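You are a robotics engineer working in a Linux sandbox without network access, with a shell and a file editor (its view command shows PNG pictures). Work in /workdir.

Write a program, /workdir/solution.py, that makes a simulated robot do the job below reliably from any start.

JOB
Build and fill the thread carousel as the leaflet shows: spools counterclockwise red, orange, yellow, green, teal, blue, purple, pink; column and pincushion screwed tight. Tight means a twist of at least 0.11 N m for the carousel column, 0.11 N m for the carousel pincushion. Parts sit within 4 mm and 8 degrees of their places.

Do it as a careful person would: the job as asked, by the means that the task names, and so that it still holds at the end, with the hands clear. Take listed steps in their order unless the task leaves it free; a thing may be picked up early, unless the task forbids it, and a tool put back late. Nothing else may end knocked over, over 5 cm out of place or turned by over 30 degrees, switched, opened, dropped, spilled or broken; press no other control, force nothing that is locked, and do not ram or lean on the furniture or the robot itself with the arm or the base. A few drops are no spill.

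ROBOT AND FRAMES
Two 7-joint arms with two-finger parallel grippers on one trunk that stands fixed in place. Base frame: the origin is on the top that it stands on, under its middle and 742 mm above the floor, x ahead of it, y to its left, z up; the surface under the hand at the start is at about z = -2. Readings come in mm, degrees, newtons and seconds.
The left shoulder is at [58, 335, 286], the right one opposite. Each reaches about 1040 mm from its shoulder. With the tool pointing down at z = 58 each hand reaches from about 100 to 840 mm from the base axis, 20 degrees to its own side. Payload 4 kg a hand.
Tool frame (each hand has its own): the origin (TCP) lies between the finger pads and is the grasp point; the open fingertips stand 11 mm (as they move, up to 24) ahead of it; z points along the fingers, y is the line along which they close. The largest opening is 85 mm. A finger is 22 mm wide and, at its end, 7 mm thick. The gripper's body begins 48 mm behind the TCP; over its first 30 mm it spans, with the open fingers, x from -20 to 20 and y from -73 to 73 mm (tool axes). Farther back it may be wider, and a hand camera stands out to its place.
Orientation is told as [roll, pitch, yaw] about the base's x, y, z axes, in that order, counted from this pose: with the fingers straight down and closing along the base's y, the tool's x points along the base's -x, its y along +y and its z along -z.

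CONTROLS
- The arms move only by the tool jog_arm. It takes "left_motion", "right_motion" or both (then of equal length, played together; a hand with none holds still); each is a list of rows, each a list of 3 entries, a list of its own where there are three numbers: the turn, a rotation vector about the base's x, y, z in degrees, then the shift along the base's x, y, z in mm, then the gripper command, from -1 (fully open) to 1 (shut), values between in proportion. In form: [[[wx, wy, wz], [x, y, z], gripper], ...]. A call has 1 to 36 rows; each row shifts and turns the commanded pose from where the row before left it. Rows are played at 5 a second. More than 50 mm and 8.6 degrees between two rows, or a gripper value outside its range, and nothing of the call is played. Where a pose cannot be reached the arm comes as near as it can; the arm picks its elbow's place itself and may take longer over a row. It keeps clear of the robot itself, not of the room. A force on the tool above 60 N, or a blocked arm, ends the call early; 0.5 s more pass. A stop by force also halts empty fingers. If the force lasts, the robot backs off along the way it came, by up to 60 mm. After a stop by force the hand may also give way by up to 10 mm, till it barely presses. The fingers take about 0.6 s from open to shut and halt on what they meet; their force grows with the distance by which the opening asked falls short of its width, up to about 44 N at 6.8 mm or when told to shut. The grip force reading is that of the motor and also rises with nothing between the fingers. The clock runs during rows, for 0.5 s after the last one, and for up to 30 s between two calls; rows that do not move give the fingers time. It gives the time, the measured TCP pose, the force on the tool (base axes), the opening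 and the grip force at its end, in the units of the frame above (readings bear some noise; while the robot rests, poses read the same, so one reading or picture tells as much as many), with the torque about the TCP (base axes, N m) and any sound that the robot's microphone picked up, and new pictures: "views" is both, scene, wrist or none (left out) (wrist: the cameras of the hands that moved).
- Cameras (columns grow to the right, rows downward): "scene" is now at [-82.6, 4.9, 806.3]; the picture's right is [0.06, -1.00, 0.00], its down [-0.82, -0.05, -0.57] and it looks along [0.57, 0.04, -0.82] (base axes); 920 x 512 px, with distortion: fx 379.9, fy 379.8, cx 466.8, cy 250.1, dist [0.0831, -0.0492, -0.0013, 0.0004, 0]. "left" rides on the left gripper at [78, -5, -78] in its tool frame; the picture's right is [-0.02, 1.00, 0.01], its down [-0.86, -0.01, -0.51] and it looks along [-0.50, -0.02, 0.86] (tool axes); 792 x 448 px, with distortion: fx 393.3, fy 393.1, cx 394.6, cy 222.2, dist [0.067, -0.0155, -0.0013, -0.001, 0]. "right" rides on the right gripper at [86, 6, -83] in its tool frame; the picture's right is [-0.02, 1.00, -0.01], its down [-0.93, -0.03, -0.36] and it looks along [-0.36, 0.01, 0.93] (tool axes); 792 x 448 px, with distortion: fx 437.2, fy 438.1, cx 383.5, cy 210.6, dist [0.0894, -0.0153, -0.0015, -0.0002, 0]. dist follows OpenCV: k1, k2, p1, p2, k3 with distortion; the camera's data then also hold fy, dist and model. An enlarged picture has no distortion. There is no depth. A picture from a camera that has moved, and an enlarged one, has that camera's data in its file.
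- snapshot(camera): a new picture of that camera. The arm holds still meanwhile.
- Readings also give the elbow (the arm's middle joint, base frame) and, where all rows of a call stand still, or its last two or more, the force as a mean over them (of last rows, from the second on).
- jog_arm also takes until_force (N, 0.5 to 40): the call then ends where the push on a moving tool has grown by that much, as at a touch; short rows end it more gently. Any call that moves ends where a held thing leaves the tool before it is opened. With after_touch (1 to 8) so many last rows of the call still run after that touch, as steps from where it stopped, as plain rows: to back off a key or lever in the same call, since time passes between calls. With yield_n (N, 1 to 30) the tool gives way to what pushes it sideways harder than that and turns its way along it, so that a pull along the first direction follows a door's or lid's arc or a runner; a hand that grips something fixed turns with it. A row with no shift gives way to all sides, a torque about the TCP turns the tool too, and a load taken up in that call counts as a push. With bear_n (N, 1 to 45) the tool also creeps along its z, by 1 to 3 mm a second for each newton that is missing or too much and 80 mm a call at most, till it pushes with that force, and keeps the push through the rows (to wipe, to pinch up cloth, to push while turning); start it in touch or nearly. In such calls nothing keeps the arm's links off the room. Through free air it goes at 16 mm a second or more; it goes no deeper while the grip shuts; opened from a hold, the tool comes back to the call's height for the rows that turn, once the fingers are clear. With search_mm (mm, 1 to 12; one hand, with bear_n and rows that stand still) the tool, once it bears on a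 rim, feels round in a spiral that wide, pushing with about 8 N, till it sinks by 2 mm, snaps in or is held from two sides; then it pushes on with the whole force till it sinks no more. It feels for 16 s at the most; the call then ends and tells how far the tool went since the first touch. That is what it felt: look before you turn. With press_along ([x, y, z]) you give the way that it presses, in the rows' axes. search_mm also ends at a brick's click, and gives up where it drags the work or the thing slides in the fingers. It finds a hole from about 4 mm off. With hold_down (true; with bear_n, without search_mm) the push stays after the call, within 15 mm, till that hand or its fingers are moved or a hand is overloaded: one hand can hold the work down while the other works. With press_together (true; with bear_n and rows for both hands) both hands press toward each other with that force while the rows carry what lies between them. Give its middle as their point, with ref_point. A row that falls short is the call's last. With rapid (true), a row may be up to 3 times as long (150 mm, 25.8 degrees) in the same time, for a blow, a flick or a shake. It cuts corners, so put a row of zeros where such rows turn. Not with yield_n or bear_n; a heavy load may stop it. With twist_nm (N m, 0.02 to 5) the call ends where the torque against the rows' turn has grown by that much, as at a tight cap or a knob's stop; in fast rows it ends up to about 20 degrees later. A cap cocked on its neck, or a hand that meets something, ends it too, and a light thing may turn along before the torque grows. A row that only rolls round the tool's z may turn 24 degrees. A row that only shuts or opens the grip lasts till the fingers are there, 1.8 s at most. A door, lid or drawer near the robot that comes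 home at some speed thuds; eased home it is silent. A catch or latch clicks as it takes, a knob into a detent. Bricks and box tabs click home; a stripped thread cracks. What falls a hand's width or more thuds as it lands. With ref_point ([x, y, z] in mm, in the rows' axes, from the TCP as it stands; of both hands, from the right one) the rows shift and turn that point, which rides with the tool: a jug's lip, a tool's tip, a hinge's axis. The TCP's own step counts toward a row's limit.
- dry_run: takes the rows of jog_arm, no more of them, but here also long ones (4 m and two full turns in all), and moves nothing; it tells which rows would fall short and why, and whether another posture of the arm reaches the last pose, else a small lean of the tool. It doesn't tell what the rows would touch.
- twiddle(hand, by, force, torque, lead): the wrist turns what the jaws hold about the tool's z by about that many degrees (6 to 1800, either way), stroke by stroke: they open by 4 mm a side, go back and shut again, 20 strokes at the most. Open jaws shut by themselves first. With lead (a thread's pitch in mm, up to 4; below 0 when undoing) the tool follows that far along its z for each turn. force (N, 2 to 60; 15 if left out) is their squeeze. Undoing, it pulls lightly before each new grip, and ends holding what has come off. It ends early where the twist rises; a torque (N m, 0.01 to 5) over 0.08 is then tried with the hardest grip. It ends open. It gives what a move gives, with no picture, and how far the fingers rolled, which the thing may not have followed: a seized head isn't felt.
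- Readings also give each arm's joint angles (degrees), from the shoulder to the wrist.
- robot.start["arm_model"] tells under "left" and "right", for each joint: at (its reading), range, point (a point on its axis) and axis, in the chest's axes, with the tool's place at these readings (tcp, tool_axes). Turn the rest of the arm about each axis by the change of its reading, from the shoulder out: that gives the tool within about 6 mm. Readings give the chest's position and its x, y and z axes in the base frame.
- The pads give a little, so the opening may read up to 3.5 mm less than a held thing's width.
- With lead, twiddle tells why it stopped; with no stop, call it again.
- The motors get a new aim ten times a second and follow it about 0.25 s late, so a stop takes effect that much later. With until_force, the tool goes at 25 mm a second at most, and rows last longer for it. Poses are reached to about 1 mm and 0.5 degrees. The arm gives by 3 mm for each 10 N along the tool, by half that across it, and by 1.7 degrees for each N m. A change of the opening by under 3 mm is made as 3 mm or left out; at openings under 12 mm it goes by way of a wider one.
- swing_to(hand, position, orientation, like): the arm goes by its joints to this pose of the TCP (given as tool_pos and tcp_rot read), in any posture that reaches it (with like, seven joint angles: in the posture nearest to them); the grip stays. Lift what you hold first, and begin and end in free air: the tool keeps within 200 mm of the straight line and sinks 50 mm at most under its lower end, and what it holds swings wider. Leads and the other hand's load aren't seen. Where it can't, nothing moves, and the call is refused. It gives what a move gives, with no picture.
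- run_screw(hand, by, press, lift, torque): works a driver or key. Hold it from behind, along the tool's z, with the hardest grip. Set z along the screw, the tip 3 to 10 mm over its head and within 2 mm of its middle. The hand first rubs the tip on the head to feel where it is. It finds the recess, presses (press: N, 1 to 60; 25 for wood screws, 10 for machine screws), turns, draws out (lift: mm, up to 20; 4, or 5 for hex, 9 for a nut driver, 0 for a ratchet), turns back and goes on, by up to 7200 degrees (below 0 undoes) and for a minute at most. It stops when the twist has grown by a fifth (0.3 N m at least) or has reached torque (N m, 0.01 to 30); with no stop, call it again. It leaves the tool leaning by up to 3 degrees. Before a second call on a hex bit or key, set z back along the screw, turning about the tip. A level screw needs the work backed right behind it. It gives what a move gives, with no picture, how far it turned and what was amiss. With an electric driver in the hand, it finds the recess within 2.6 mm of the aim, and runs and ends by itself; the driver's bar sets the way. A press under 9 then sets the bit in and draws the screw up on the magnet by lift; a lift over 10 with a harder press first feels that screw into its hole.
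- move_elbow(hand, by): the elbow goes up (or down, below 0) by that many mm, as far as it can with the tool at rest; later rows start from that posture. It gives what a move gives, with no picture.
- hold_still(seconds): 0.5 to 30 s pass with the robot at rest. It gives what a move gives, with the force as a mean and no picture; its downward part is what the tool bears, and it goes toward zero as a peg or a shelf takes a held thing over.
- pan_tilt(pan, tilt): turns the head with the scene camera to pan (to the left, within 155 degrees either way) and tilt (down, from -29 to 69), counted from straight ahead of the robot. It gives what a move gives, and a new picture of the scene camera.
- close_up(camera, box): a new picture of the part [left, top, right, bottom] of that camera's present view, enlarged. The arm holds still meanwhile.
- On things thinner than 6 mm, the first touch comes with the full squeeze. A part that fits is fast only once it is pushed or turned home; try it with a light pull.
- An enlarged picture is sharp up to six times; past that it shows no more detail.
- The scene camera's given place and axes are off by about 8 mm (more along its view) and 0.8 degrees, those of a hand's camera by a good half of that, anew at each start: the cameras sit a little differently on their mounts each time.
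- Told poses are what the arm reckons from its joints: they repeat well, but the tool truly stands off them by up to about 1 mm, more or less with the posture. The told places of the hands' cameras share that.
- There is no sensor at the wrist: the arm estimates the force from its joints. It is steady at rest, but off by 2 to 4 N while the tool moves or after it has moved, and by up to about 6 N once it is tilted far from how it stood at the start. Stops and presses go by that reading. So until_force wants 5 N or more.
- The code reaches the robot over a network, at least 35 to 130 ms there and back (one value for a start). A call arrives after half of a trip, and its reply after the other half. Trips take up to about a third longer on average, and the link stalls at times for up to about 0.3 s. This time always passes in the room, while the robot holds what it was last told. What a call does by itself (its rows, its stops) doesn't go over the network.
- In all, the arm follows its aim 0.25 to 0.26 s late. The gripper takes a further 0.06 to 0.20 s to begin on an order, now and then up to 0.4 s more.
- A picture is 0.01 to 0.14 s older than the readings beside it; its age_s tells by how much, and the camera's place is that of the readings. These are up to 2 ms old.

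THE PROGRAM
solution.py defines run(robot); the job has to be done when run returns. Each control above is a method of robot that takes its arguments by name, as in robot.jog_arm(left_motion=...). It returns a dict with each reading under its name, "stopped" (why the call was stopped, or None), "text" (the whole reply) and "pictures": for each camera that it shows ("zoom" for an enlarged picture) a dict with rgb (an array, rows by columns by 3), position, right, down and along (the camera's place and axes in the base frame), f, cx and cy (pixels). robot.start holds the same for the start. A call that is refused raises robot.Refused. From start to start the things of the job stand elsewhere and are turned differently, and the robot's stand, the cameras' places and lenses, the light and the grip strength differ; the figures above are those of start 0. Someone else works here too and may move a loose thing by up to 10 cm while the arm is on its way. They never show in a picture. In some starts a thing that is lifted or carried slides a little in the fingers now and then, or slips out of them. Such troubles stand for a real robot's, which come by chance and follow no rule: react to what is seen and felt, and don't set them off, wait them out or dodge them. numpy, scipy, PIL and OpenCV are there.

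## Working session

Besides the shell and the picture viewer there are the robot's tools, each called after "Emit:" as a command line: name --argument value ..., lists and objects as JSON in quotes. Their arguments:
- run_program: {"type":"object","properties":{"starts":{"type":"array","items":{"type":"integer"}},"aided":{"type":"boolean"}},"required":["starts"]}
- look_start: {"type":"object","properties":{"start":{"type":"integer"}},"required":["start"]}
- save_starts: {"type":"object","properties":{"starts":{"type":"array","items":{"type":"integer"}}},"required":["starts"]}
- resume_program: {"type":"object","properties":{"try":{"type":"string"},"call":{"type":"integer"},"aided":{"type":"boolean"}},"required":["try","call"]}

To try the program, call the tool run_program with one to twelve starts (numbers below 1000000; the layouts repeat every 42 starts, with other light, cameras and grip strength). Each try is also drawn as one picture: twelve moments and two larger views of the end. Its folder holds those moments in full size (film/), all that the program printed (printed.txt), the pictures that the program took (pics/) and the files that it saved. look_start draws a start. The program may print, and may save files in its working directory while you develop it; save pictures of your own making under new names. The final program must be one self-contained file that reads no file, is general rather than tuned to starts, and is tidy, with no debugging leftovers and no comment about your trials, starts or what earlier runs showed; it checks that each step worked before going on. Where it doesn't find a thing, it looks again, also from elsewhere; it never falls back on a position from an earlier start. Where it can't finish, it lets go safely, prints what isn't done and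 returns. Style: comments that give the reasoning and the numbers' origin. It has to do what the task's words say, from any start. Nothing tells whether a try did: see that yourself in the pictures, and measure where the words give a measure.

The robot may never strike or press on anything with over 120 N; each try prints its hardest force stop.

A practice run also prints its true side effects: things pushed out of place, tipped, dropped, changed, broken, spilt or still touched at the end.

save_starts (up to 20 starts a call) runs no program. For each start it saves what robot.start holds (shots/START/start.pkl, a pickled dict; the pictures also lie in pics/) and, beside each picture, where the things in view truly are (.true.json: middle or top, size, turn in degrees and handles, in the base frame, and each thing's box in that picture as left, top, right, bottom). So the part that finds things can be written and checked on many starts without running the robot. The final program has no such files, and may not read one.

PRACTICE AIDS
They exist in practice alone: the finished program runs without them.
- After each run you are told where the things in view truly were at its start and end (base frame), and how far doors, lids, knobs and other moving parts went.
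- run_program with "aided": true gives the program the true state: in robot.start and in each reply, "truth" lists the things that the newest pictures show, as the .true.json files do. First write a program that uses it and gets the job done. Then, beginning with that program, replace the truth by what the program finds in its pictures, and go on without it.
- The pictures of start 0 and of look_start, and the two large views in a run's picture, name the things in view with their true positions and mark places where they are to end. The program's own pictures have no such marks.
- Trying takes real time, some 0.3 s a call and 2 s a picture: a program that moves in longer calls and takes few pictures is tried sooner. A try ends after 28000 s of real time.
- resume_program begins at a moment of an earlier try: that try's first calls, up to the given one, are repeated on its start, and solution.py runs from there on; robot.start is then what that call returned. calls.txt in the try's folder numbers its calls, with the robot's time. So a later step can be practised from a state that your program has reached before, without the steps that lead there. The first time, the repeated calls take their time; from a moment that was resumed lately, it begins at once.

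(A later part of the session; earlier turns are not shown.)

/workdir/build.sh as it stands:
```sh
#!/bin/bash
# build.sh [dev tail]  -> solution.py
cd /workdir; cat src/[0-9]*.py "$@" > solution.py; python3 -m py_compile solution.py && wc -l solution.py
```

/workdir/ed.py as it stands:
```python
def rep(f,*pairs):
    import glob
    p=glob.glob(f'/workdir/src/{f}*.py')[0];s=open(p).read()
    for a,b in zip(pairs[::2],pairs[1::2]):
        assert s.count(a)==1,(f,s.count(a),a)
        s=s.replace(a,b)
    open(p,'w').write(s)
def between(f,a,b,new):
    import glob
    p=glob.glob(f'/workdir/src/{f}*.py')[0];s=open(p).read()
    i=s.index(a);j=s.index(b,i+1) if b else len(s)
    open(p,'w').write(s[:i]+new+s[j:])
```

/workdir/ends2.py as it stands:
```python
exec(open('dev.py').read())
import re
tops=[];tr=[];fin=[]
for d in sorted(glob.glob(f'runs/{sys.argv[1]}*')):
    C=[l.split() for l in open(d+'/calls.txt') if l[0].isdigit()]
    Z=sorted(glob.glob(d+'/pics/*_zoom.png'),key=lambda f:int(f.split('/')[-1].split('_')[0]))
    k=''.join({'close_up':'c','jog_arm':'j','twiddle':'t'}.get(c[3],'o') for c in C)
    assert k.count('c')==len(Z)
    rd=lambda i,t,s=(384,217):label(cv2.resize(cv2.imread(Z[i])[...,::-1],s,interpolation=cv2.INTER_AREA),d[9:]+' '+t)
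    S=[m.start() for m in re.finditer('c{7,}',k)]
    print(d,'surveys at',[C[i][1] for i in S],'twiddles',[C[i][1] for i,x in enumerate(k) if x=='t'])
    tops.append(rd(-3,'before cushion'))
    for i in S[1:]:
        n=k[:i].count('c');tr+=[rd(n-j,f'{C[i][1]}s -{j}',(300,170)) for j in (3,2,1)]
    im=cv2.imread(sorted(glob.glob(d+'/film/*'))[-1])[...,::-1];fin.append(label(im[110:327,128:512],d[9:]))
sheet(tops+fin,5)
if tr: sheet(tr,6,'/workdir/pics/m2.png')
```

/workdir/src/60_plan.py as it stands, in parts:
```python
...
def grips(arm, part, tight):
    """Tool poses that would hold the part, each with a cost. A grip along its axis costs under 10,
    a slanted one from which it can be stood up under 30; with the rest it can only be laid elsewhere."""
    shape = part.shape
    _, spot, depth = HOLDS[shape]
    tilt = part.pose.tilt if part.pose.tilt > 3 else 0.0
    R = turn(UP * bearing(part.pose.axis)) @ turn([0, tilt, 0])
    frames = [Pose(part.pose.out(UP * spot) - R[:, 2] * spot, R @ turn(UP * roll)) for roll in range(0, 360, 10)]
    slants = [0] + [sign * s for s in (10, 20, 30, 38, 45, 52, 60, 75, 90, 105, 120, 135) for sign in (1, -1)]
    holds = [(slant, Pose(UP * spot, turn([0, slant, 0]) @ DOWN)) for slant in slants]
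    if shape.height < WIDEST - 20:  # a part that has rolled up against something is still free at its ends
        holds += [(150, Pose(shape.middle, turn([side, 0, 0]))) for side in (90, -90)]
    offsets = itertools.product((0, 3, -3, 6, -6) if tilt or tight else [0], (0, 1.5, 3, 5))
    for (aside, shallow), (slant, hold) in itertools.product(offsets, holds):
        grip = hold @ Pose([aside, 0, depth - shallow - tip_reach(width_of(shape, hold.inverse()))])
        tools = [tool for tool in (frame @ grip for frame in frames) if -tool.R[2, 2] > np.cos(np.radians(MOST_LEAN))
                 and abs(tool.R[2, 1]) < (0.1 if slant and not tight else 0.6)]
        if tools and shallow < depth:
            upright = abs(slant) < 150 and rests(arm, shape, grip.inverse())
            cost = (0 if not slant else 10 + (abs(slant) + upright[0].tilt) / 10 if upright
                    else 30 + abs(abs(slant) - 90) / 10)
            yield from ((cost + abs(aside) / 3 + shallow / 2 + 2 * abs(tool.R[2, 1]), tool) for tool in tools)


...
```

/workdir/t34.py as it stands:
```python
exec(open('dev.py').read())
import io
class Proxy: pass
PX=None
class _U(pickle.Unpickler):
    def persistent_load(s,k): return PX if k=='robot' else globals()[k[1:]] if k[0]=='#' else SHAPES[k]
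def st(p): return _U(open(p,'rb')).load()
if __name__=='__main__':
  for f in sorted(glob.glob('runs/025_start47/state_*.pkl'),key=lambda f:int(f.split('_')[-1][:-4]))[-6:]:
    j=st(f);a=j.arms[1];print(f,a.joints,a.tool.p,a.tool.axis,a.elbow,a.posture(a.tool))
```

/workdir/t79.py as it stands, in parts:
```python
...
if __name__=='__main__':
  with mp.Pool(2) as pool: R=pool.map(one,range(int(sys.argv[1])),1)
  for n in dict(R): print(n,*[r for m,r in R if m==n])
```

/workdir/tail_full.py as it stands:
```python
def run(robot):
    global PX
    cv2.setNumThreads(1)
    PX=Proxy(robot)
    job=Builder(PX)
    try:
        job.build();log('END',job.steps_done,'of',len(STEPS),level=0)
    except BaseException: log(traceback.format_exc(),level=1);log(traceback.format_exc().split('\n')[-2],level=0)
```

```bash
cd /workdir && python3 - <<'E'
from ed import *
rep('60','''    offsets = itertools.product((0, 3, -3, 6, -6) if tilt or tight else [0], (0, 1.5, 3, 5))
''','''    most = 9 if tight else 6 if tilt else 0  # mm off the middle of a pad, which is 22 wide
    offsets = itertools.product(range(-most, most + 1, 3), (0, 1.5, 3, 5))
''')
E
sed -i 's/range(int(sys.argv\[1\]))/eval(sys.argv[1])/' t79.py
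export OMP_NUM_THREADS=1 OPENBLAS_NUM_THREADS=1; time timeout 570 python3 t79.py '[32,48,68,84,50,78,114,146,24,52,53,44]'
```

```text
thimble NONE(32 y-71 e-0 m27 b116 t90) T92 NONE(68 y50 e5 m11 b-145 t90) NONE(84 y154 e7 m2 b-126 t90) T85 T91 T63
collar NONE(50 y189 e2 m8 b-150 t90) NONE(78 y135 e1 m11 b-121 t90) NONE(114 y82 e-1 m17 b-39 t90) NONE(146 y131 e-0 m13 b-53 t90)
bobbin T83
real	0m54.689s
user	1m44.815s
sys	0m0.098s
```

```bash
cd /workdir && python3 - <<'E'
from ed import *
rep('60','''    most = 9 if tight else 6 if tilt else 0  # mm off the middle of a pad, which is 22 wide
    offsets = itertools.product(range(-most, most + 1, 3), (0, 1.5, 3, 5))
''','''    offsets = itertools.product((0, 3, -3, 6, -6) if tilt or tight else [0], (0, 1.5, 3, 5))
''')
E
python3 ends2.py 040; ./build.sh devlib.py tail_full.py
```

```text
runs/040_start1000 surveys at ['116.2', '345.2'] twiddles ['909.3', '974.1', '1005.3', '1441.4', '1494.4']
runs/040_start1100 surveys at ['108.5', '363.4'] twiddles ['936.9', '1000.0', '1029.6', '1434.9', '1495.2', '1531.2']
runs/040_start1200 surveys at ['109.4', '337.9'] twiddles ['762.5', '835.2', '1213.2', '1266.8']
runs/040_start40 surveys at ['106.0', '1000.0', '1207.9', '1266.0', '1483.6', '1687.3', '1756.3', '1961.8'] twiddles ['651.2', '724.6', '753.2']
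runs/040_start41 surveys at ['105.6'] twiddles ['701.4', '762.4', '1144.8', '1197.7']
runs/040_start500 surveys at ['108.2'] twiddles ['663.1', '727.3', '758.7', '1124.5', '1181.2']
runs/040_start600 surveys at ['110.7'] twiddles ['764.2', '829.0', '1212.9', '1266.7']
runs/040_start700 surveys at ['114.7', '883.1'] twiddles ['721.1', '772.8', '803.4', '1354.9', '1409.4']
runs/040_start800 surveys at ['106.9'] twiddles ['719.7', '793.3', '1218.3', '1272.7']
runs/040_start900 surveys at ['107.7'] twiddles ['726.2', '790.9', '1194.4', '1248.5']
2149 solution.py
```

View /workdir/pics/m.png

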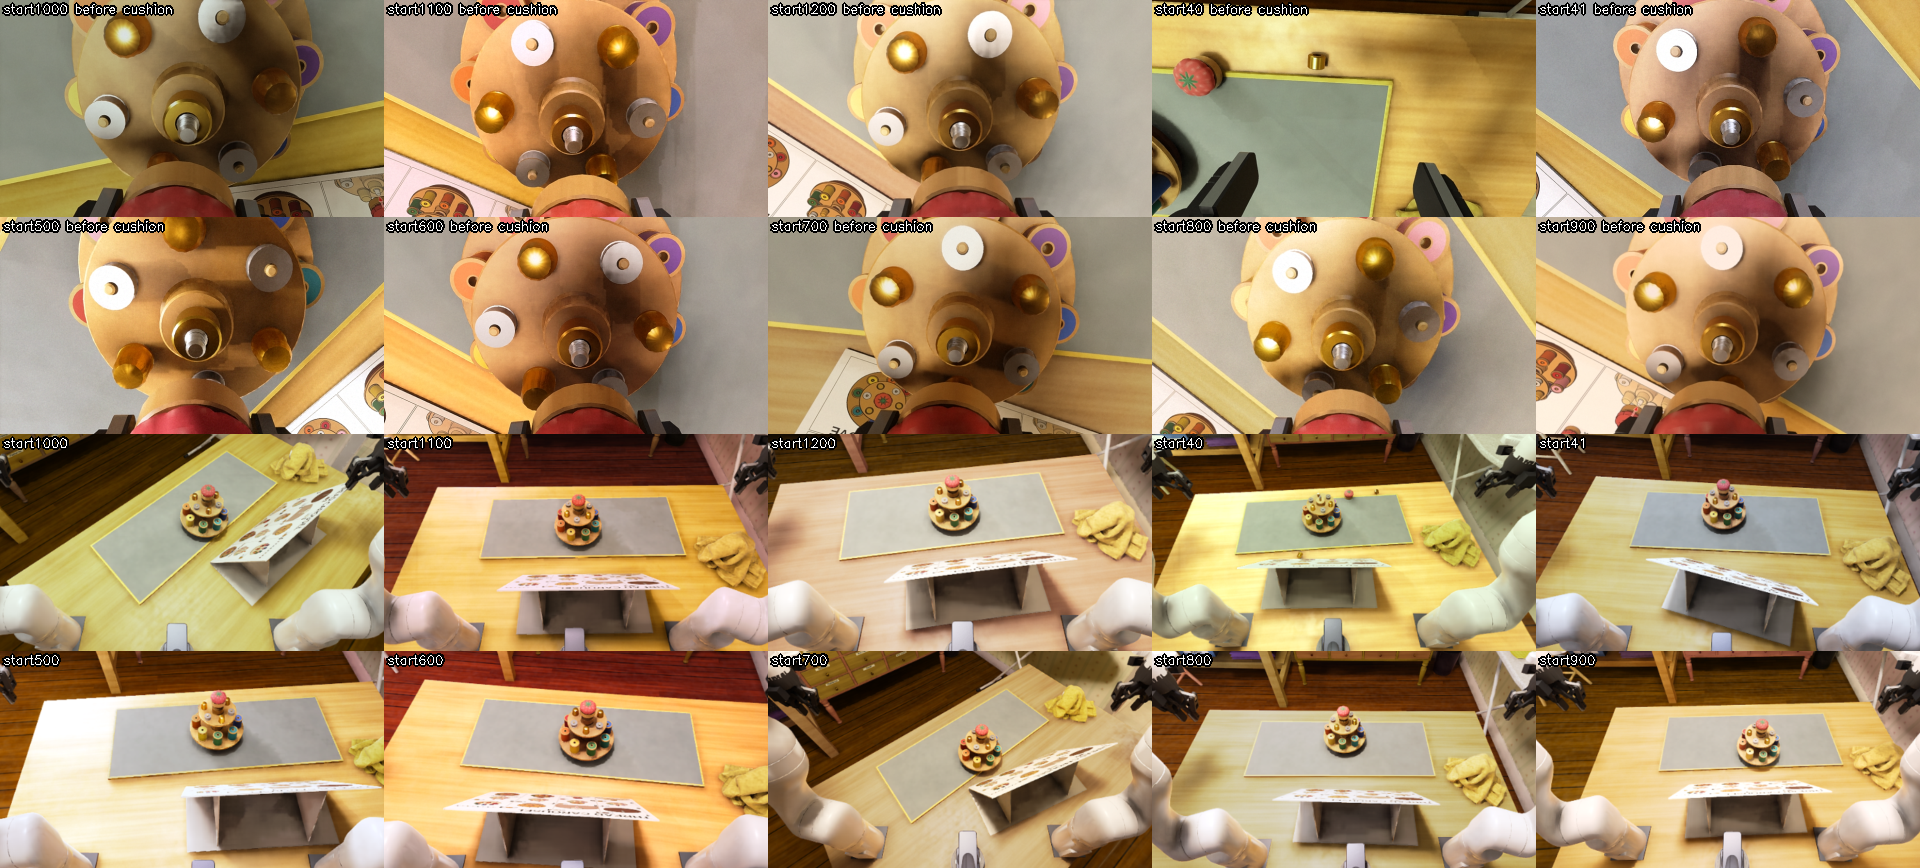

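Emit:
run_program --starts '[40,82,124,166,83,64,63,67,71,81]' --aided true

```text
start 40: the program ran to its end; ended at 1395 s after 591 calls; force stops 0; side effects: none; picture: runs/042_start40/film.png
truly, at the start (base frame, mm): carousel base middle [516.0, 50.0, 47.0], turned 76.0 degrees; bearing ring middle [598.0, -78.0, 15.0], turned 28.0 degrees; large turntable middle [454.0, -214.0, 29.0], turned -77.0 degrees; carousel spool middle [529.0, 393.0, 31.0], turned 85.0 degrees; carousel spool middle [366.0, 99.0, 31.0], turned 98.0 degrees; carousel spool middle [620.0, 253.0, 31.0], turned 128.0 degrees; carousel spool middle [464.0, 269.0, 31.0], turned 21.0 degrees; carousel spool middle [567.0, 295.0, 31.0], turned 154.0 degrees; carousel spool middle [600.0, 208.0, 31.0], turned 145.0 degrees; carousel spool middle [647.0, 130.0, 31.0], turned -81.0 degrees; carousel spool middle [670.0, 327.0, 14.0], turned 98.0 degrees; small turntable middle [424.0, 351.0, 23.0], turned -16.0 degrees; carousel bobbin middle [666.0, -188.0, 15.0], turned 40.0 degrees; carousel thimble middle [335.0, 138.0, 8.0], turned -110.0 degrees; carousel bobbin middle [400.0, -82.0, 15.0], turned 119.0 degrees; carousel thimble middle [445.0, 224.0, 20.0], turned 49.0 degrees
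truly, at the end (base frame, mm): carousel base middle [516.0, 50.0, 47.0], turned 73.0 degrees; bearing ring middle [516.0, 51.0, 35.0], turned 33.0 degrees; large turntable middle [516.0, 50.0, 61.0], turned -53.0 degrees; carousel spool middle [570.0, 91.0, 72.0], turned 52.0 degrees; carousel spool middle [526.0, 117.0, 72.0], turned 105.0 degrees; carousel spool middle [475.0, 104.0, 72.0], turned 76.0 degrees; carousel spool middle [449.0, 59.0, 72.0], turned 38.0 degrees; carousel spool middle [462.0, 9.0, 72.0], turned 120.0 degrees; carousel spool middle [507.0, -18.0, 72.0], turned 121.0 degrees; carousel spool middle [557.0, -4.0, 72.0], turned -86.0 degrees; carousel spool middle [584.0, 41.0, 72.0], turned 59.0 degrees; small turntable middle [516.0, 50.0, 136.0], turned -52.0 degrees; carousel bobbin middle [543.0, 16.0, 136.0], turned 6.0 degrees; carousel thimble middle [559.0, 57.0, 141.0], turned -89.0 degrees; carousel bobbin middle [473.0, 43.0, 136.0], turned 145.0 degrees; carousel thimble middle [489.0, 84.0, 141.0], turned 125.0 degrees
[591] END 20 of 20

start 82: the program ran to its end; ended at 1428 s after 627 calls; force stops 0; side effects: none; picture: runs/042_start82/film.png
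truly, at the start (base frame, mm): carousel base middle [516.0, 50.0, 47.0], turned 76.0 degrees; bearing ring middle [598.0, -78.0, 15.0], turned 28.0 degrees; large turntable middle [454.0, -214.0, 29.0], turned -77.0 degrees; carousel spool middle [529.0, 393.0, 31.0], turned 85.0 degrees; carousel spool middle [366.0, 99.0, 31.0], turned 98.0 degrees; carousel spool middle [620.0, 253.0, 31.0], turned 128.0 degrees; carousel spool middle [464.0, 269.0, 31.0], turned 21.0 degrees; carousel spool middle [567.0, 295.0, 31.0], turned 154.0 degrees; carousel spool middle [600.0, 208.0, 31.0], turned 145.0 degrees; carousel spool middle [647.0, 130.0, 31.0], turned -81.0 degrees; carousel spool middle [670.0, 327.0, 14.0], turned 98.0 degrees; small turntable middle [424.0, 351.0, 23.0], turned -16.0 degrees; carousel bobbin middle [666.0, -188.0, 15.0], turned 40.0 degrees; carousel thimble middle [335.0, 138.0, 8.0], turned -110.0 degrees; carousel bobbin middle [400.0, -82.0, 15.0], turned 119.0 degrees; carousel thimble middle [445.0, 224.0, 20.0], turned 49.0 degrees
truly, at the end (base frame, mm): carousel base middle [515.0, 50.0, 47.0], turned 73.0 degrees; bearing ring middle [515.0, 50.0, 35.0], turned 45.0 degrees; large turntable middle [515.0, 50.0, 61.0], turned -53.0 degrees; carousel spool middle [569.0, 91.0, 72.0], turned 52.0 degrees; carousel spool middle [524.0, 118.0, 72.0], turned 105.0 degrees; carousel spool middle [474.0, 104.0, 72.0], turned 82.0 degrees; carousel spool middle [448.0, 59.0, 72.0], turned 37.0 degrees; carousel spool middle [461.0, 8.0, 72.0], turned 121.0 degrees; carousel spool middle [506.0, -18.0, 72.0], turned 121.0 degrees; carousel spool middle [556.0, -4.0, 72.0], turned -90.0 degrees; carousel spool middle [583.0,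 41.0, 72.0], turned 86.0 degrees; small turntable middle [515.0, 50.0, 136.0], turned -51.0 degrees; carousel bobbin middle [542.0, 16.0, 136.0], turned 8.0 degrees; carousel thimble middle [558.0, 56.0, 141.0], turned -76.0 degrees; carousel bobbin middle [472.0, 43.0, 136.0], turned 147.0 degrees; carousel thimble middle [487.0, 84.0, 141.0], turned 126.0 degrees
[627] END 20 of 20

start 124: the program ran to its end; ended at 1348 s after 584 calls; force stops 0; side effects: none; picture: runs/042_start124/film.png
truly, at the start (base frame, mm): carousel base middle [516.0, 50.0, 47.0], turned 76.0 degrees; bearing ring middle [598.0, -78.0, 15.0], turned 28.0 degrees; large turntable middle [454.0, -214.0, 29.0], turned -77.0 degrees; carousel spool middle [529.0, 393.0, 31.0], turned 85.0 degrees; carousel spool middle [366.0, 99.0, 31.0], turned 98.0 degrees; carousel spool middle [620.0, 253.0, 31.0], turned 128.0 degrees; carousel spool middle [464.0, 269.0, 31.0], turned 21.0 degrees; carousel spool middle [567.0, 295.0, 31.0], turned 154.0 degrees; carousel spool middle [600.0, 208.0, 31.0], turned 145.0 degrees; carousel spool middle [647.0, 130.0, 31.0], turned -81.0 degrees; carousel spool middle [670.0, 327.0, 14.0], turned 98.0 degrees; small turntable middle [424.0, 351.0, 23.0], turned -16.0 degrees; carousel bobbin middle [666.0, -188.0, 15.0], turned 40.0 degrees; carousel thimble middle [335.0, 138.0, 8.0], turned -110.0 degrees; carousel bobbin middle [400.0, -82.0, 15.0], turned 119.0 degrees; carousel thimble middle [445.0, 224.0, 20.0], turned 49.0 degrees
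truly, at the end (base frame, mm): carousel base middle [515.0, 51.0, 47.0], turned 67.0 degrees; bearing ring middle [515.0, 51.0, 35.0], turned 29.0 degrees; large turntable middle [515.0, 51.0, 61.0], turned -58.0 degrees; carousel spool middle [573.0, 86.0, 72.0], turned 47.0 degrees; carousel spool middle [531.0, 117.0, 72.0], turned 102.0 degrees; carousel spool middle [480.0, 108.0, 72.0], turned 81.0 degrees; carousel spool middle [449.0, 66.0, 72.0], turned 23.0 degrees; carousel spool middle [457.0, 15.0, 72.0], turned 117.0 degrees; carousel spool middle [499.0, -16.0, 72.0], turned 118.0 degrees; carousel spool middle [551.0, -8.0, 72.0], turned -99.0 degrees; carousel spool middle [581.0, 35.0, 72.0], turned 54.0 degrees; small turntable middle [515.0, 50.0, 136.0], turned -60.0 degrees; carousel bobbin middle [538.0, 13.0, 136.0], turned 111.0 degrees; carousel thimble middle [559.0, 51.0, 141.0], turned -89.0 degrees; carousel bobbin middle [471.0, 50.0, 136.0], turned 142.0 degrees; carousel thimble middle [493.0, 88.0, 141.0], turned -70.0 degrees
[584] END 20 of 20

start 166: the program ran to its end; ended at 1414 s after 608 calls; force stops 0; side effects: none; picture: runs/042_start166/film.png
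truly, at the start (base frame, mm): carousel base middle [516.0, 50.0, 47.0], turned 76.0 degrees; bearing ring middle [598.0, -78.0, 15.0], turned 28.0 degrees; large turntable middle [454.0, -214.0, 29.0], turned -77.0 degrees; carousel spool middle [529.0, 393.0, 31.0], turned 85.0 degrees; carousel spool middle [366.0, 99.0, 31.0], turned 98.0 degrees; carousel spool middle [620.0, 253.0, 31.0], turned 128.0 degrees; carousel spool middle [464.0, 269.0, 31.0], turned 21.0 degrees; carousel spool middle [567.0, 295.0, 31.0], turned 154.0 degrees; carousel spool middle [600.0, 208.0, 31.0], turned 145.0 degrees; carousel spool middle [647.0, 130.0, 31.0], turned -81.0 degrees; carousel spool middle [670.0, 327.0, 14.0], turned 98.0 degrees; small turntable middle [424.0, 351.0, 23.0], turned -16.0 degrees; carousel bobbin middle [666.0, -188.0, 15.0], turned 40.0 degrees; carousel thimble middle [335.0, 138.0, 8.0], turned -110.0 degrees; carousel bobbin middle [400.0, -82.0, 15.0], turned 119.0 degrees; carousel thimble middle [445.0, 224.0, 20.0], turned 49.0 degrees
truly, at the end (base frame, mm): carousel base middle [515.0, 50.0, 47.0], turned 72.0 degrees; bearing ring middle [515.0, 51.0, 35.0], turned 35.0 degrees; large turntable middle [515.0, 50.0, 61.0], turned -54.0 degrees; carousel spool middle [570.0, 90.0, 72.0], turned 51.0 degrees; carousel spool middle [526.0, 117.0, 72.0], turned 104.0 degrees; carousel spool middle [475.0, 106.0, 72.0], turned 75.0 degrees; carousel spool middle [448.0, 60.0, 72.0], turned 28.0 degrees; carousel spool middle [460.0, 10.0, 72.0], turned 121.0 degrees; carousel spool middle [505.0, -17.0, 72.0], turned 121.0 degrees; carousel spool middle [555.0, -4.0, 72.0], turned -85.0 degrees; carousel spool middle [582.0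, 40.0, 72.0], turned 63.0 degrees; small turntable middle [516.0, 50.0, 136.0], turned -54.0 degrees; carousel bobbin middle [541.0, 15.0, 136.0], turned -4.0 degrees; carousel thimble middle [559.0, 54.0, 141.0], turned -68.0 degrees; carousel bobbin middle [472.0, 46.0, 136.0], turned 145.0 degrees; carousel thimble middle [490.0, 86.0, 141.0], turned -65.0 degrees
[608] END 20 of 20

start 83: the program ran to its end; ended at 1344 s after 589 calls; force stops 0; side effects: none; picture: runs/042_start83/film.png
truly, at the start (base frame, mm): carousel base middle [549.0, 2.0, 43.0], turned 150.0 degrees; bearing ring middle [644.0, -381.0, 11.0], turned 122.0 degrees; large turntable middle [490.0, -281.0, 25.0], turned 170.0 degrees; carousel spool middle [601.0, 389.0, 10.0], turned 0.0 degrees; carousel spool middle [571.0, 319.0, 27.0], turned -131.0 degrees; carousel spool middle [633.0, 384.0, 11.0], turned 6.0 degrees; carousel spool middle [600.0, 194.0, 27.0], turned 89.0 degrees; carousel spool middle [662.0, 131.0, 27.0], turned -49.0 degrees; carousel spool middle [549.0, 170.0, 27.0], turned -55.0 degrees; carousel spool middle [664.0, 85.0, 27.0], turned -91.0 degrees; carousel spool middle [401.0, 83.0, 27.0], turned 103.0 degrees; small turntable middle [462.0, 326.0, 19.0], turned -129.0 degrees; carousel bobbin middle [403.0, -155.0, 11.0], turned 142.0 degrees; carousel thimble middle [450.0, 142.0, 16.0], turned -130.0 degrees; carousel bobbin middle [368.0, -134.0, 1.0], turned -1.0 degrees; carousel thimble middle [621.0, -213.0, 16.0], turned -154.0 degrees
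truly, at the end (base frame, mm): carousel base middle [549.0, 3.0, 43.0], turned 147.0 degrees; large turntable middle [549.0, 3.0, 57.0], turned -161.0 degrees; carousel spool middle [613.0, 25.0, 68.0], turned -170.0 degrees; carousel spool middle [578.0, 64.0, 68.0], turned -161.0 degrees; carousel spool middle [527.0, 66.0, 68.0], turned -1.0 degrees; carousel spool middle [488.0, 32.0, 68.0], turned 102.0 degrees; carousel spool middle [484.0, -20.0, 68.0], turned -71.0 degrees; carousel spool middle [520.0, -59.0, 68.0], turned -77.0 degrees; carousel spool middle [571.0, -62.0, 68.0], turned -114.0 degrees; carousel spool middle [610.0, -27.0, 68.0], turned 50.0 degrees; small turntable middle [549.0, 3.0, 132.0], turned -165.0 degrees; carousel bobbin middle [507.0, -8.0, 132.0], turned 178.0 degrees; carousel thimble middle [518.0, 34.0, 137.0], turned -154.0 degrees; carousel bobbin middle [580.0, -28.0, 132.0], turned -16.0 degrees; carousel thimble middle [591.0, 15.0, 137.0], turned -169.0 degrees; carousel bobbin middle [561.0, 45.0, 132.0], turned 75.0 degrees
[589] END 20 of 20

start 64: the program ran to its end; ended at 1261 s after 558 calls; force stops 0; side effects: none; picture: runs/042_start64/film.png
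truly, at the start (base frame, mm): carousel base middle [500.0, -44.0, 46.0], turned -17.0 degrees; bearing ring middle [662.0, -232.0, 14.0], turned 54.0 degrees; large turntable middle [475.0, -347.0, 28.0], turned -61.0 degrees; carousel spool middle [619.0, 92.0, 30.0], turned 180.0 degrees; carousel spool middle [494.0, 97.0, 30.0], turned 42.0 degrees; carousel spool middle [629.0, -10.0, 30.0], turned 40.0 degrees; carousel spool middle [478.0, 171.0, 30.0], turned -17.0 degrees; carousel spool middle [376.0, 44.0, 30.0], turned -103.0 degrees; carousel spool middle [529.0, 299.0, 30.0], turned -54.0 degrees; carousel spool middle [594.0, 190.0, 30.0], turned -34.0 degrees; carousel spool middle [433.0, 169.0, 30.0], turned 0.0 degrees; small turntable middle [381.0, 249.0, 22.0], turned -94.0 degrees; carousel bobbin middle [648.0, -66.0, 14.0], turned -17.0 degrees; carousel thimble middle [361.0, 114.0, 19.0], turned 82.0 degrees; carousel bobbin middle [527.0, -204.0, 14.0], turned 116.0 degrees; carousel thimble middle [651.0, 181.0, 8.0], turned 92.0 degrees
truly, at the end (base frame, mm): carousel base middle [499.0, -44.0, 46.0], turned -20.0 degrees; bearing ring middle [499.0, -44.0, 34.0], turned 71.0 degrees; large turntable middle [500.0, -44.0, 60.0], turned -30.0 degrees; carousel spool middle [534.0, 14.0, 71.0], turned 170.0 degrees; carousel spool middle [483.0, 21.0, 71.0], turned 50.0 degrees; carousel spool middle [441.0, -10.0, 71.0], turned 60.0 degrees; carousel spool middle [434.0, -61.0, 71.0], turned -49.0 degrees; carousel spool middle [466.0, -102.0, 71.0], turned -105.0 degrees; carousel spool middle [517.0, -109.0, 71.0], turned -96.0 degrees; carousel spool middle [559.0, -79.0, 71.0], turned -26.0 degrees; carousel spool middle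 [566.0, -27.0, 71.0], turned -32.0 degrees; small turntable middle [500.0, -44.0, 135.0], turned -121.0 degrees; carousel bobbin middle [477.0, -81.0, 135.0], turned -8.0 degrees; carousel thimble middle [522.0, -7.0, 140.0], turned 91.0 degrees; carousel bobbin middle [543.0, -45.0, 135.0], turned 114.0 degrees; carousel thimble middle [521.0, -82.0, 140.0], turned -47.0 degrees
[558] END 20 of 20

start 63: the program ran to its end; ended at 1218 s after 533 calls; force stops 0; side effects: none; picture: runs/042_start63/film.png
truly, at the start (base frame, mm): carousel base middle [540.0, 68.0, 39.0], turned 78.0 degrees; bearing ring middle [557.0, -65.0, 7.0], turned -58.0 degrees; large turntable middle [440.0, -192.0, 21.0], turned -59.0 degrees; carousel spool middle [390.0, 65.0, 23.0], turned -167.0 degrees; carousel spool middle [565.0, 368.0, 23.0], turned 132.0 degrees; carousel spool middle [685.0, 475.0, 6.0], turned -177.0 degrees; carousel spool middle [397.0, 186.0, 23.0], turned 99.0 degrees; carousel spool middle [440.0, 257.0, 23.0], turned 48.0 degrees; carousel spool middle [616.0, 436.0, 23.0], turned 0.0 degrees; carousel spool middle [659.0, 118.0, 23.0], turned 74.0 degrees; carousel spool middle [393.0, 255.0, 23.0], turned -37.0 degrees; small turntable middle [417.0, 360.0, 15.0], turned -152.0 degrees; carousel bobbin middle [624.0, -267.0, 7.0], turned -11.0 degrees; carousel thimble middle [535.0, 434.0, 12.0], turned -61.0 degrees; carousel bobbin middle [646.0, -23.0, 7.0], turned -15.0 degrees; carousel thimble middle [547.0, 234.0, 12.0], turned -79.0 degrees
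truly, at the end (base frame, mm): carousel base middle [539.0, 69.0, 39.0], turned 74.0 degrees; bearing ring middle [539.0, 68.0, 27.0], turned -51.0 degrees; large turntable middle [539.0, 69.0, 53.0], turned -30.0 degrees; carousel spool middle [573.0, 127.0, 64.0], turned -149.0 degrees; carousel spool middle [522.0, 134.0, 64.0], turned 100.0 degrees; carousel spool middle [480.0, 103.0, 64.0], turned -94.0 degrees; carousel spool middle [473.0, 52.0, 64.0], turned 67.0 degrees; carousel spool middle [505.0, 11.0, 64.0], turned 25.0 degrees; carousel spool middle [556.0, 4.0, 64.0], turned -53.0 degrees; carousel spool middle [598.0, 34.0, 64.0], turned 80.0 degrees; carousel spool middle [605.0, 86.0, 64.0], turned -80.0 degrees; small turntable middle [539.0, 69.0, 128.0], turned 176.0 degrees; carousel bobbin middle [558.0, 30.0, 128.0], turned 93.0 degrees; carousel thimble middle [514.0, 33.0, 133.0], turned 0.0 degrees; carousel bobbin middle [490.0, 81.0, 132.0], turned 33.0 degrees; carousel thimble middle [582.0, 66.0, 133.0], turned -73.0 degrees
[533] END 20 of 20

start 67: the program ran to its end; ended at 10 s after 8 calls; force stops 0; side effects: none; picture: runs/042_start67/film.png
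truly, at the start (base frame, mm): carousel base middle [491.0, 110.0, 40.0], turned 104.0 degrees; bearing ring middle [663.0, -189.0, 9.0], turned 120.0 degrees; large turntable middle [479.0, -146.0, 23.0], turned -14.0 degrees; carousel spool middle [529.0, 436.0, 25.0], turned -27.0 degrees; carousel spool middle [496.0, 358.0, 25.0], turned -10.0 degrees; carousel spool middle [566.0, 303.0, 25.0], turned 114.0 degrees; carousel spool middle [607.0, 251.0, 25.0], turned -76.0 degrees; carousel spool middle [610.0, 426.0, 25.0], turned 74.0 degrees; carousel spool middle [579.0, 366.0, 25.0], turned 60.0 degrees; carousel spool middle [455.0, 287.0, 25.0], turned 38.0 degrees; carousel spool middle [470.0, 228.0, 25.0], turned -15.0 degrees; small turntable middle [363.0, 400.0, 17.0], turned 79.0 degrees; carousel bobbin middle [583.0, -57.0, 9.0], turned -122.0 degrees; carousel thimble middle [369.0, 167.0, 14.0], turned 72.0 degrees; carousel bobbin middle [615.0, -77.0, 9.0], turned -131.0 degrees; carousel thimble middle [403.0, 272.0, 14.0], turned -54.0 degrees
truly, at the end (base frame, mm): carousel base middle [491.0, 110.0, 40.0], turned 104.0 degrees; bearing ring middle [663.0, -189.0, 9.0], turned 120.0 degrees; large turntable middle [479.0, -146.0, 23.0], turned -14.0 degrees; carousel spool middle [529.0, 436.0, 25.0], turned -27.0 degrees; carousel spool middle [496.0, 358.0, 25.0], turned -10.0 degrees; carousel spool middle [566.0, 303.0, 25.0], turned 114.0 degrees; carousel spool middle [607.0, 251.0, 25.0], turned -76.0 degrees; carousel spool middle [610.0, 426.0, 25.0], turned 74.0 degrees; carousel spool middle [579.0, 366.0, 25.0], turned 60.0 degrees; carousel spool middle [455.0, 287.0, 25.0], turned 38.0 degrees; carousel spool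 middle [470.0, 228.0, 25.0], turned -15.0 degrees; small turntable middle [363.0, 400.0, 17.0], turned 79.0 degrees; carousel bobbin middle [583.0, -57.0, 9.0], turned -122.0 degrees; carousel thimble middle [369.0, 167.0, 14.0], turned 72.0 degrees; carousel bobbin middle [615.0, -77.0, 9.0], turned -131.0 degrees; carousel thimble middle [403.0, 272.0, 14.0], turned -54.0 degrees
Stopped because the left hand did not get to [400. 500. 300.]. Not yet on the carousel: bearing ring, large turntable, red spool, orange spool, yellow spool, green spool, teal spool, blue spool, purple spool, pink spool, column, small turntable, bobbin, bobbin, bobbin, thimble, thimble, thimble, collar, pincushion.
[8] END 0 of 20

start 71: the program ran to its end; ended at 1309 s after 571 calls; force stops 0; side effects: none; picture: runs/042_start71/film.png
truly, at the start (base frame, mm): carousel base middle [502.0, -7.0, 43.0], turned -86.0 degrees; bearing ring middle [602.0, -336.0, 11.0], turned 103.0 degrees; large turntable middle [450.0, -258.0, 25.0], turned 130.0 degrees; carousel spool middle [490.0, 237.0, 27.0], turned -3.0 degrees; carousel spool middle [588.0, 352.0, 27.0], turned -96.0 degrees; carousel spool middle [576.0, 132.0, 27.0], turned 18.0 degrees; carousel spool middle [452.0, 311.0, 27.0], turned -15.0 degrees; carousel spool middle [530.0, 269.0, 27.0], turned 110.0 degrees; carousel spool middle [646.0, 189.0, 27.0], turned -90.0 degrees; carousel spool middle [663.0, 79.0, 27.0], turned -53.0 degrees; carousel spool middle [417.0, 268.0, 27.0], turned 117.0 degrees; small turntable middle [482.0, 382.0, 19.0], turned -77.0 degrees; carousel bobbin middle [385.0, -110.0, 11.0], turned 26.0 degrees; carousel thimble middle [461.0, 156.0, 16.0],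 turned -62.0 degrees; carousel bobbin middle [347.0, 23.0, 1.0], turned -19.0 degrees; carousel thimble middle [346.0, 188.0, 5.0], turned -84.0 degrees
truly, at the end (base frame, mm): carousel base middle [502.0, -7.0, 43.0], turned -88.0 degrees; large turntable middle [501.0, -7.0, 57.0], turned 157.0 degrees; carousel spool middle [528.0, 56.0, 68.0], turned -23.0 degrees; carousel spool middle [476.0, 56.0, 68.0], turned -98.0 degrees; carousel spool middle [439.0, 20.0, 68.0], turned 26.0 degrees; carousel spool middle [439.0, -32.0, 68.0], turned -107.0 degrees; carousel spool middle [475.0, -69.0, 68.0], turned 67.0 degrees; carousel spool middle [527.0, -70.0, 68.0], turned -112.0 degrees; carousel spool middle [564.0, -33.0, 68.0], turned -30.0 degrees; carousel spool middle [565.0, 19.0, 68.0], turned 75.0 degrees; small turntable middle [502.0, -7.0, 132.0], turned -126.0 degrees; carousel bobbin middle [545.0, -12.0, 132.0], turned 45.0 degrees; carousel thimble middle [528.0, 29.0, 137.0], turned -53.0 degrees; carousel bobbin middle [484.0, 33.0, 132.0], turned 3.0 degrees; carousel thimble middle [520.0, -47.0, 137.0], turned -37.0 degrees; carousel bobbin middle [476.0, -43.0, 132.0], turned 85.0 degrees
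[571] END 20 of 20

start 81: the program ran to its end; ended at 1489 s after 602 calls; force stops 0; side effects: none; picture: runs/042_start81/film.png
truly, at the start (base frame, mm): carousel base middle [448.0, 31.0, 43.0], turned 36.0 degrees; bearing ring middle [603.0, -280.0, 11.0], turned -50.0 degrees; large turntable middle [445.0, -239.0, 25.0], turned -147.0 degrees; carousel spool middle [608.0, 204.0, 27.0], turned 28.0 degrees; carousel spool middle [505.0, 154.0, 27.0], turned 52.0 degrees; carousel spool middle [665.0, 372.0, 27.0], turned -177.0 degrees; carousel spool middle [710.0, 136.0, 10.0], turned -99.0 degrees; carousel spool middle [407.0, 221.0, 27.0], turned 143.0 degrees; carousel spool middle [663.0, 203.0, 27.0], turned 88.0 degrees; carousel spool middle [591.0, 372.0, 27.0], turned 54.0 degrees; carousel spool middle [566.0, 258.0, 27.0], turned -132.0 degrees; small turntable middle [436.0, 410.0, 19.0], turned 17.0 degrees; carousel bobbin middle [600.0, -148.0, 11.0], turned 104.0 degrees; carousel thimble middle [653.0, 8.0, 16.0], turned 63.0 degrees; carousel bobbin middle [458.0, 197.0, 11.0], turned 77.0 degrees; carousel thimble middle [417.0, 284.0, 16.0], turned 112.0 degrees
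truly, at the end (base frame, mm): carousel base middle [456.0, 30.0, 43.0], turned 12.0 degrees; large turntable middle [455.0, 30.0, 57.0], turned -138.0 degrees; carousel spool middle [523.0, 26.0, 68.0], turned -17.0 degrees; carousel spool middle [506.0, 75.0, 68.0], turned 30.0 degrees; carousel spool middle [459.0, 98.0, 68.0], turned 121.0 degrees; carousel spool middle [409.0, 81.0, 68.0], turned -66.0 degrees; carousel spool middle [388.0, 34.0, 68.0], turned 80.0 degrees; carousel spool middle [405.0, -15.0, 68.0], turned 38.0 degrees; carousel spool middle [452.0, -38.0, 68.0], turned -19.0 degrees; carousel spool middle [501.0, -21.0, 68.0], turned 115.0 degrees; small turntable middle [456.0, 30.0, 132.0], turned -59.0 degrees; carousel bobbin middle [412.0, 30.0, 132.0], turned 99.0 degrees; carousel thimble middle [499.0, 31.0, 137.0], turned 39.0 degrees; carousel bobbin middle [478.0, -7.0, 132.0], turned 45.0 degrees; carousel thimble middle [433.0, 67.0, 137.0], turned 57.0 degrees; carousel bobbin middle [477.0, 69.0, 132.0], turned 86.0 degrees
[602] END 20 of 20
```

```bash
cd /workdir && ls && ls runs | tail -15
```

```text
__pycache__
build.sh
data
dev.py
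devlib.py
e1.py
e10.py
e2.py
e3.py
e4.py
e5.py
e6.py
e7.py
e8.py
e9.py
ed.py
ends.py
ends2.py
final.py
final_036.py
final_040.py
lint.py
mem.log
mkfinal.sh
mock.py
mon.log
mon.sh
mont.py
o1.txt
o2.txt
pics
rect.py
runs
sh.py
shots
showtruth.py
solution.py
src
src_030
src_032
src_036
src_040
start0
t1.py
t10.py
t11.py
t12.py
t13.py
t14.py
t15.py
t16.py
t17.py
t18.py
t19.py
t2.py
t20.py
t21.py
t22.py
t23.py
t24.py
t25.py
t26.py
t27.py
t28.py
t29.py
t3.py
t30.py
t31.py
t32.py
t33.py
t34.py
t35.py
t36.py
t37.py
t38.py
t39.py
t4.py
t40.py
t41.py
t42.py
t43.py
t44.py
t45.py
t46.py
t47.py
t48.py
t5.py
t6.py
t60.py
t61.py
t62.py
t63.py
t7.py
t70.py
t71.py
t72.py
t73.py
t74.py
t75.py
t76.py
t77.py
t78.py
t79.py
t8.py
t9.py
tail_drop.py
tail_final.py
tail_full.py
tail_grip.py
tail_probe.py
tail_res.py
tail_sv.py
tail_x.py
tr.sh
tune.py
vw.py
040_start800
040_start900
041_start124
041_start40
041_start82
042_start124
042_start166
042_start40
042_start63
042_start64
042_start67
042_start71
042_start81
042_start82
042_start83
```

```bash
cd /workdir && cat runs/042_start67/log.txt | head -60; cat runs/042_start67/printed.txt | head; cat runs/042_start67/calls.txt | head -12
```

```text
[1 3s]    ! jog_arm left hand out of reach, approached as far as the arm can: row 14 (row 14: joint 6, 7 at its end (1 is at the shoulder); short by 6.0 mm and 6.0 degree
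[1 3s] TROUBLE the left hand did not get to [400. 500. 300.]
[1 3s] checkpoint trouble
[2 4s]    ! jog_arm left hand out of reach, approached as far as the arm can: row 2 (row 2: joint 6, 7 at its end (1 is at the shoulder); short by 3.0 mm and 3.0 degrees)
[2 4s] TROUBLE the left hand did not get to [400. 500. 300.]
[2 4s] checkpoint trouble
[3 5s]    ! jog_arm left hand out of reach, approached as far as the arm can: row 2 (row 2: joint 6, 7 at its end (1 is at the shoulder); short by 3.0 mm and 3.0 degrees)
[3 5s] TROUBLE the left hand did not get to [400. 500. 300.]
[3 5s] checkpoint trouble
[4 6s]    ! jog_arm left hand out of reach, approached as far as the arm can: row 2 (row 2: joint 6, 7 at its end (1 is at the shoulder); short by 3.0 mm and 3.0 degrees)
[4 6s] TROUBLE the left hand did not get to [400. 500. 300.]
[4 6s] checkpoint trouble
[5 7s]    ! jog_arm left hand out of reach, approached as far as the arm can: row 2 (row 2: joint 6, 7 at its end (1 is at the shoulder); short by 3.0 mm and 3.0 degrees)
[5 7s] TROUBLE the left hand did not get to [400. 500. 300.]
[5 7s] checkpoint trouble
[6 8s]    ! jog_arm left hand out of reach, approached as far as the arm can: row 2 (row 2: joint 6, 7 at its end (1 is at the shoulder); short by 3.0 mm and 3.0 degrees)
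[6 8s] TROUBLE the left hand did not get to [400. 500. 300.]
[6 8s] checkpoint trouble
[7 9s]    ! jog_arm left hand out of reach, approached as far as the arm can: row 2 (row 2: joint 6, 7 at its end (1 is at the shoulder); short by 3.0 mm and 3.0 degrees)
[7 9s] TROUBLE the left hand did not get to [400. 500. 300.]
[7 9s] checkpoint trouble
[8 10s]    ! jog_arm left hand out of reach, approached as far as the arm can: row 2 (row 2: joint 6, 7 at its end (1 is at the shoulder); short by 3.0 mm and 3.0 degrees)
[8 10s] TROUBLE the left hand did not get to [400. 500. 300.]
[8 10s] checkpoint trouble
[8 10s] END 0 of 20
Stopped because the left hand did not get to [400. 500. 300.]. Not yet on the carousel: bearing ring, large turntable, red spool, orange spool, yellow spool, green spool, teal spool, blue spool, purple spool, pink spool, column, small turntable, bobbin, bobbin, bobbin, thimble, thimble, thimble, collar, pincushion.
[8] END 0 of 20
1 3.4 s jog_arm
2 4.3 s jog_arm
3 5.3 s jog_arm
4 6.2 s jog_arm
5 7.2 s jog_arm
6 8.1 s jog_arm
7 9.1 s jog_arm
8 10.2 s jog_arm
```

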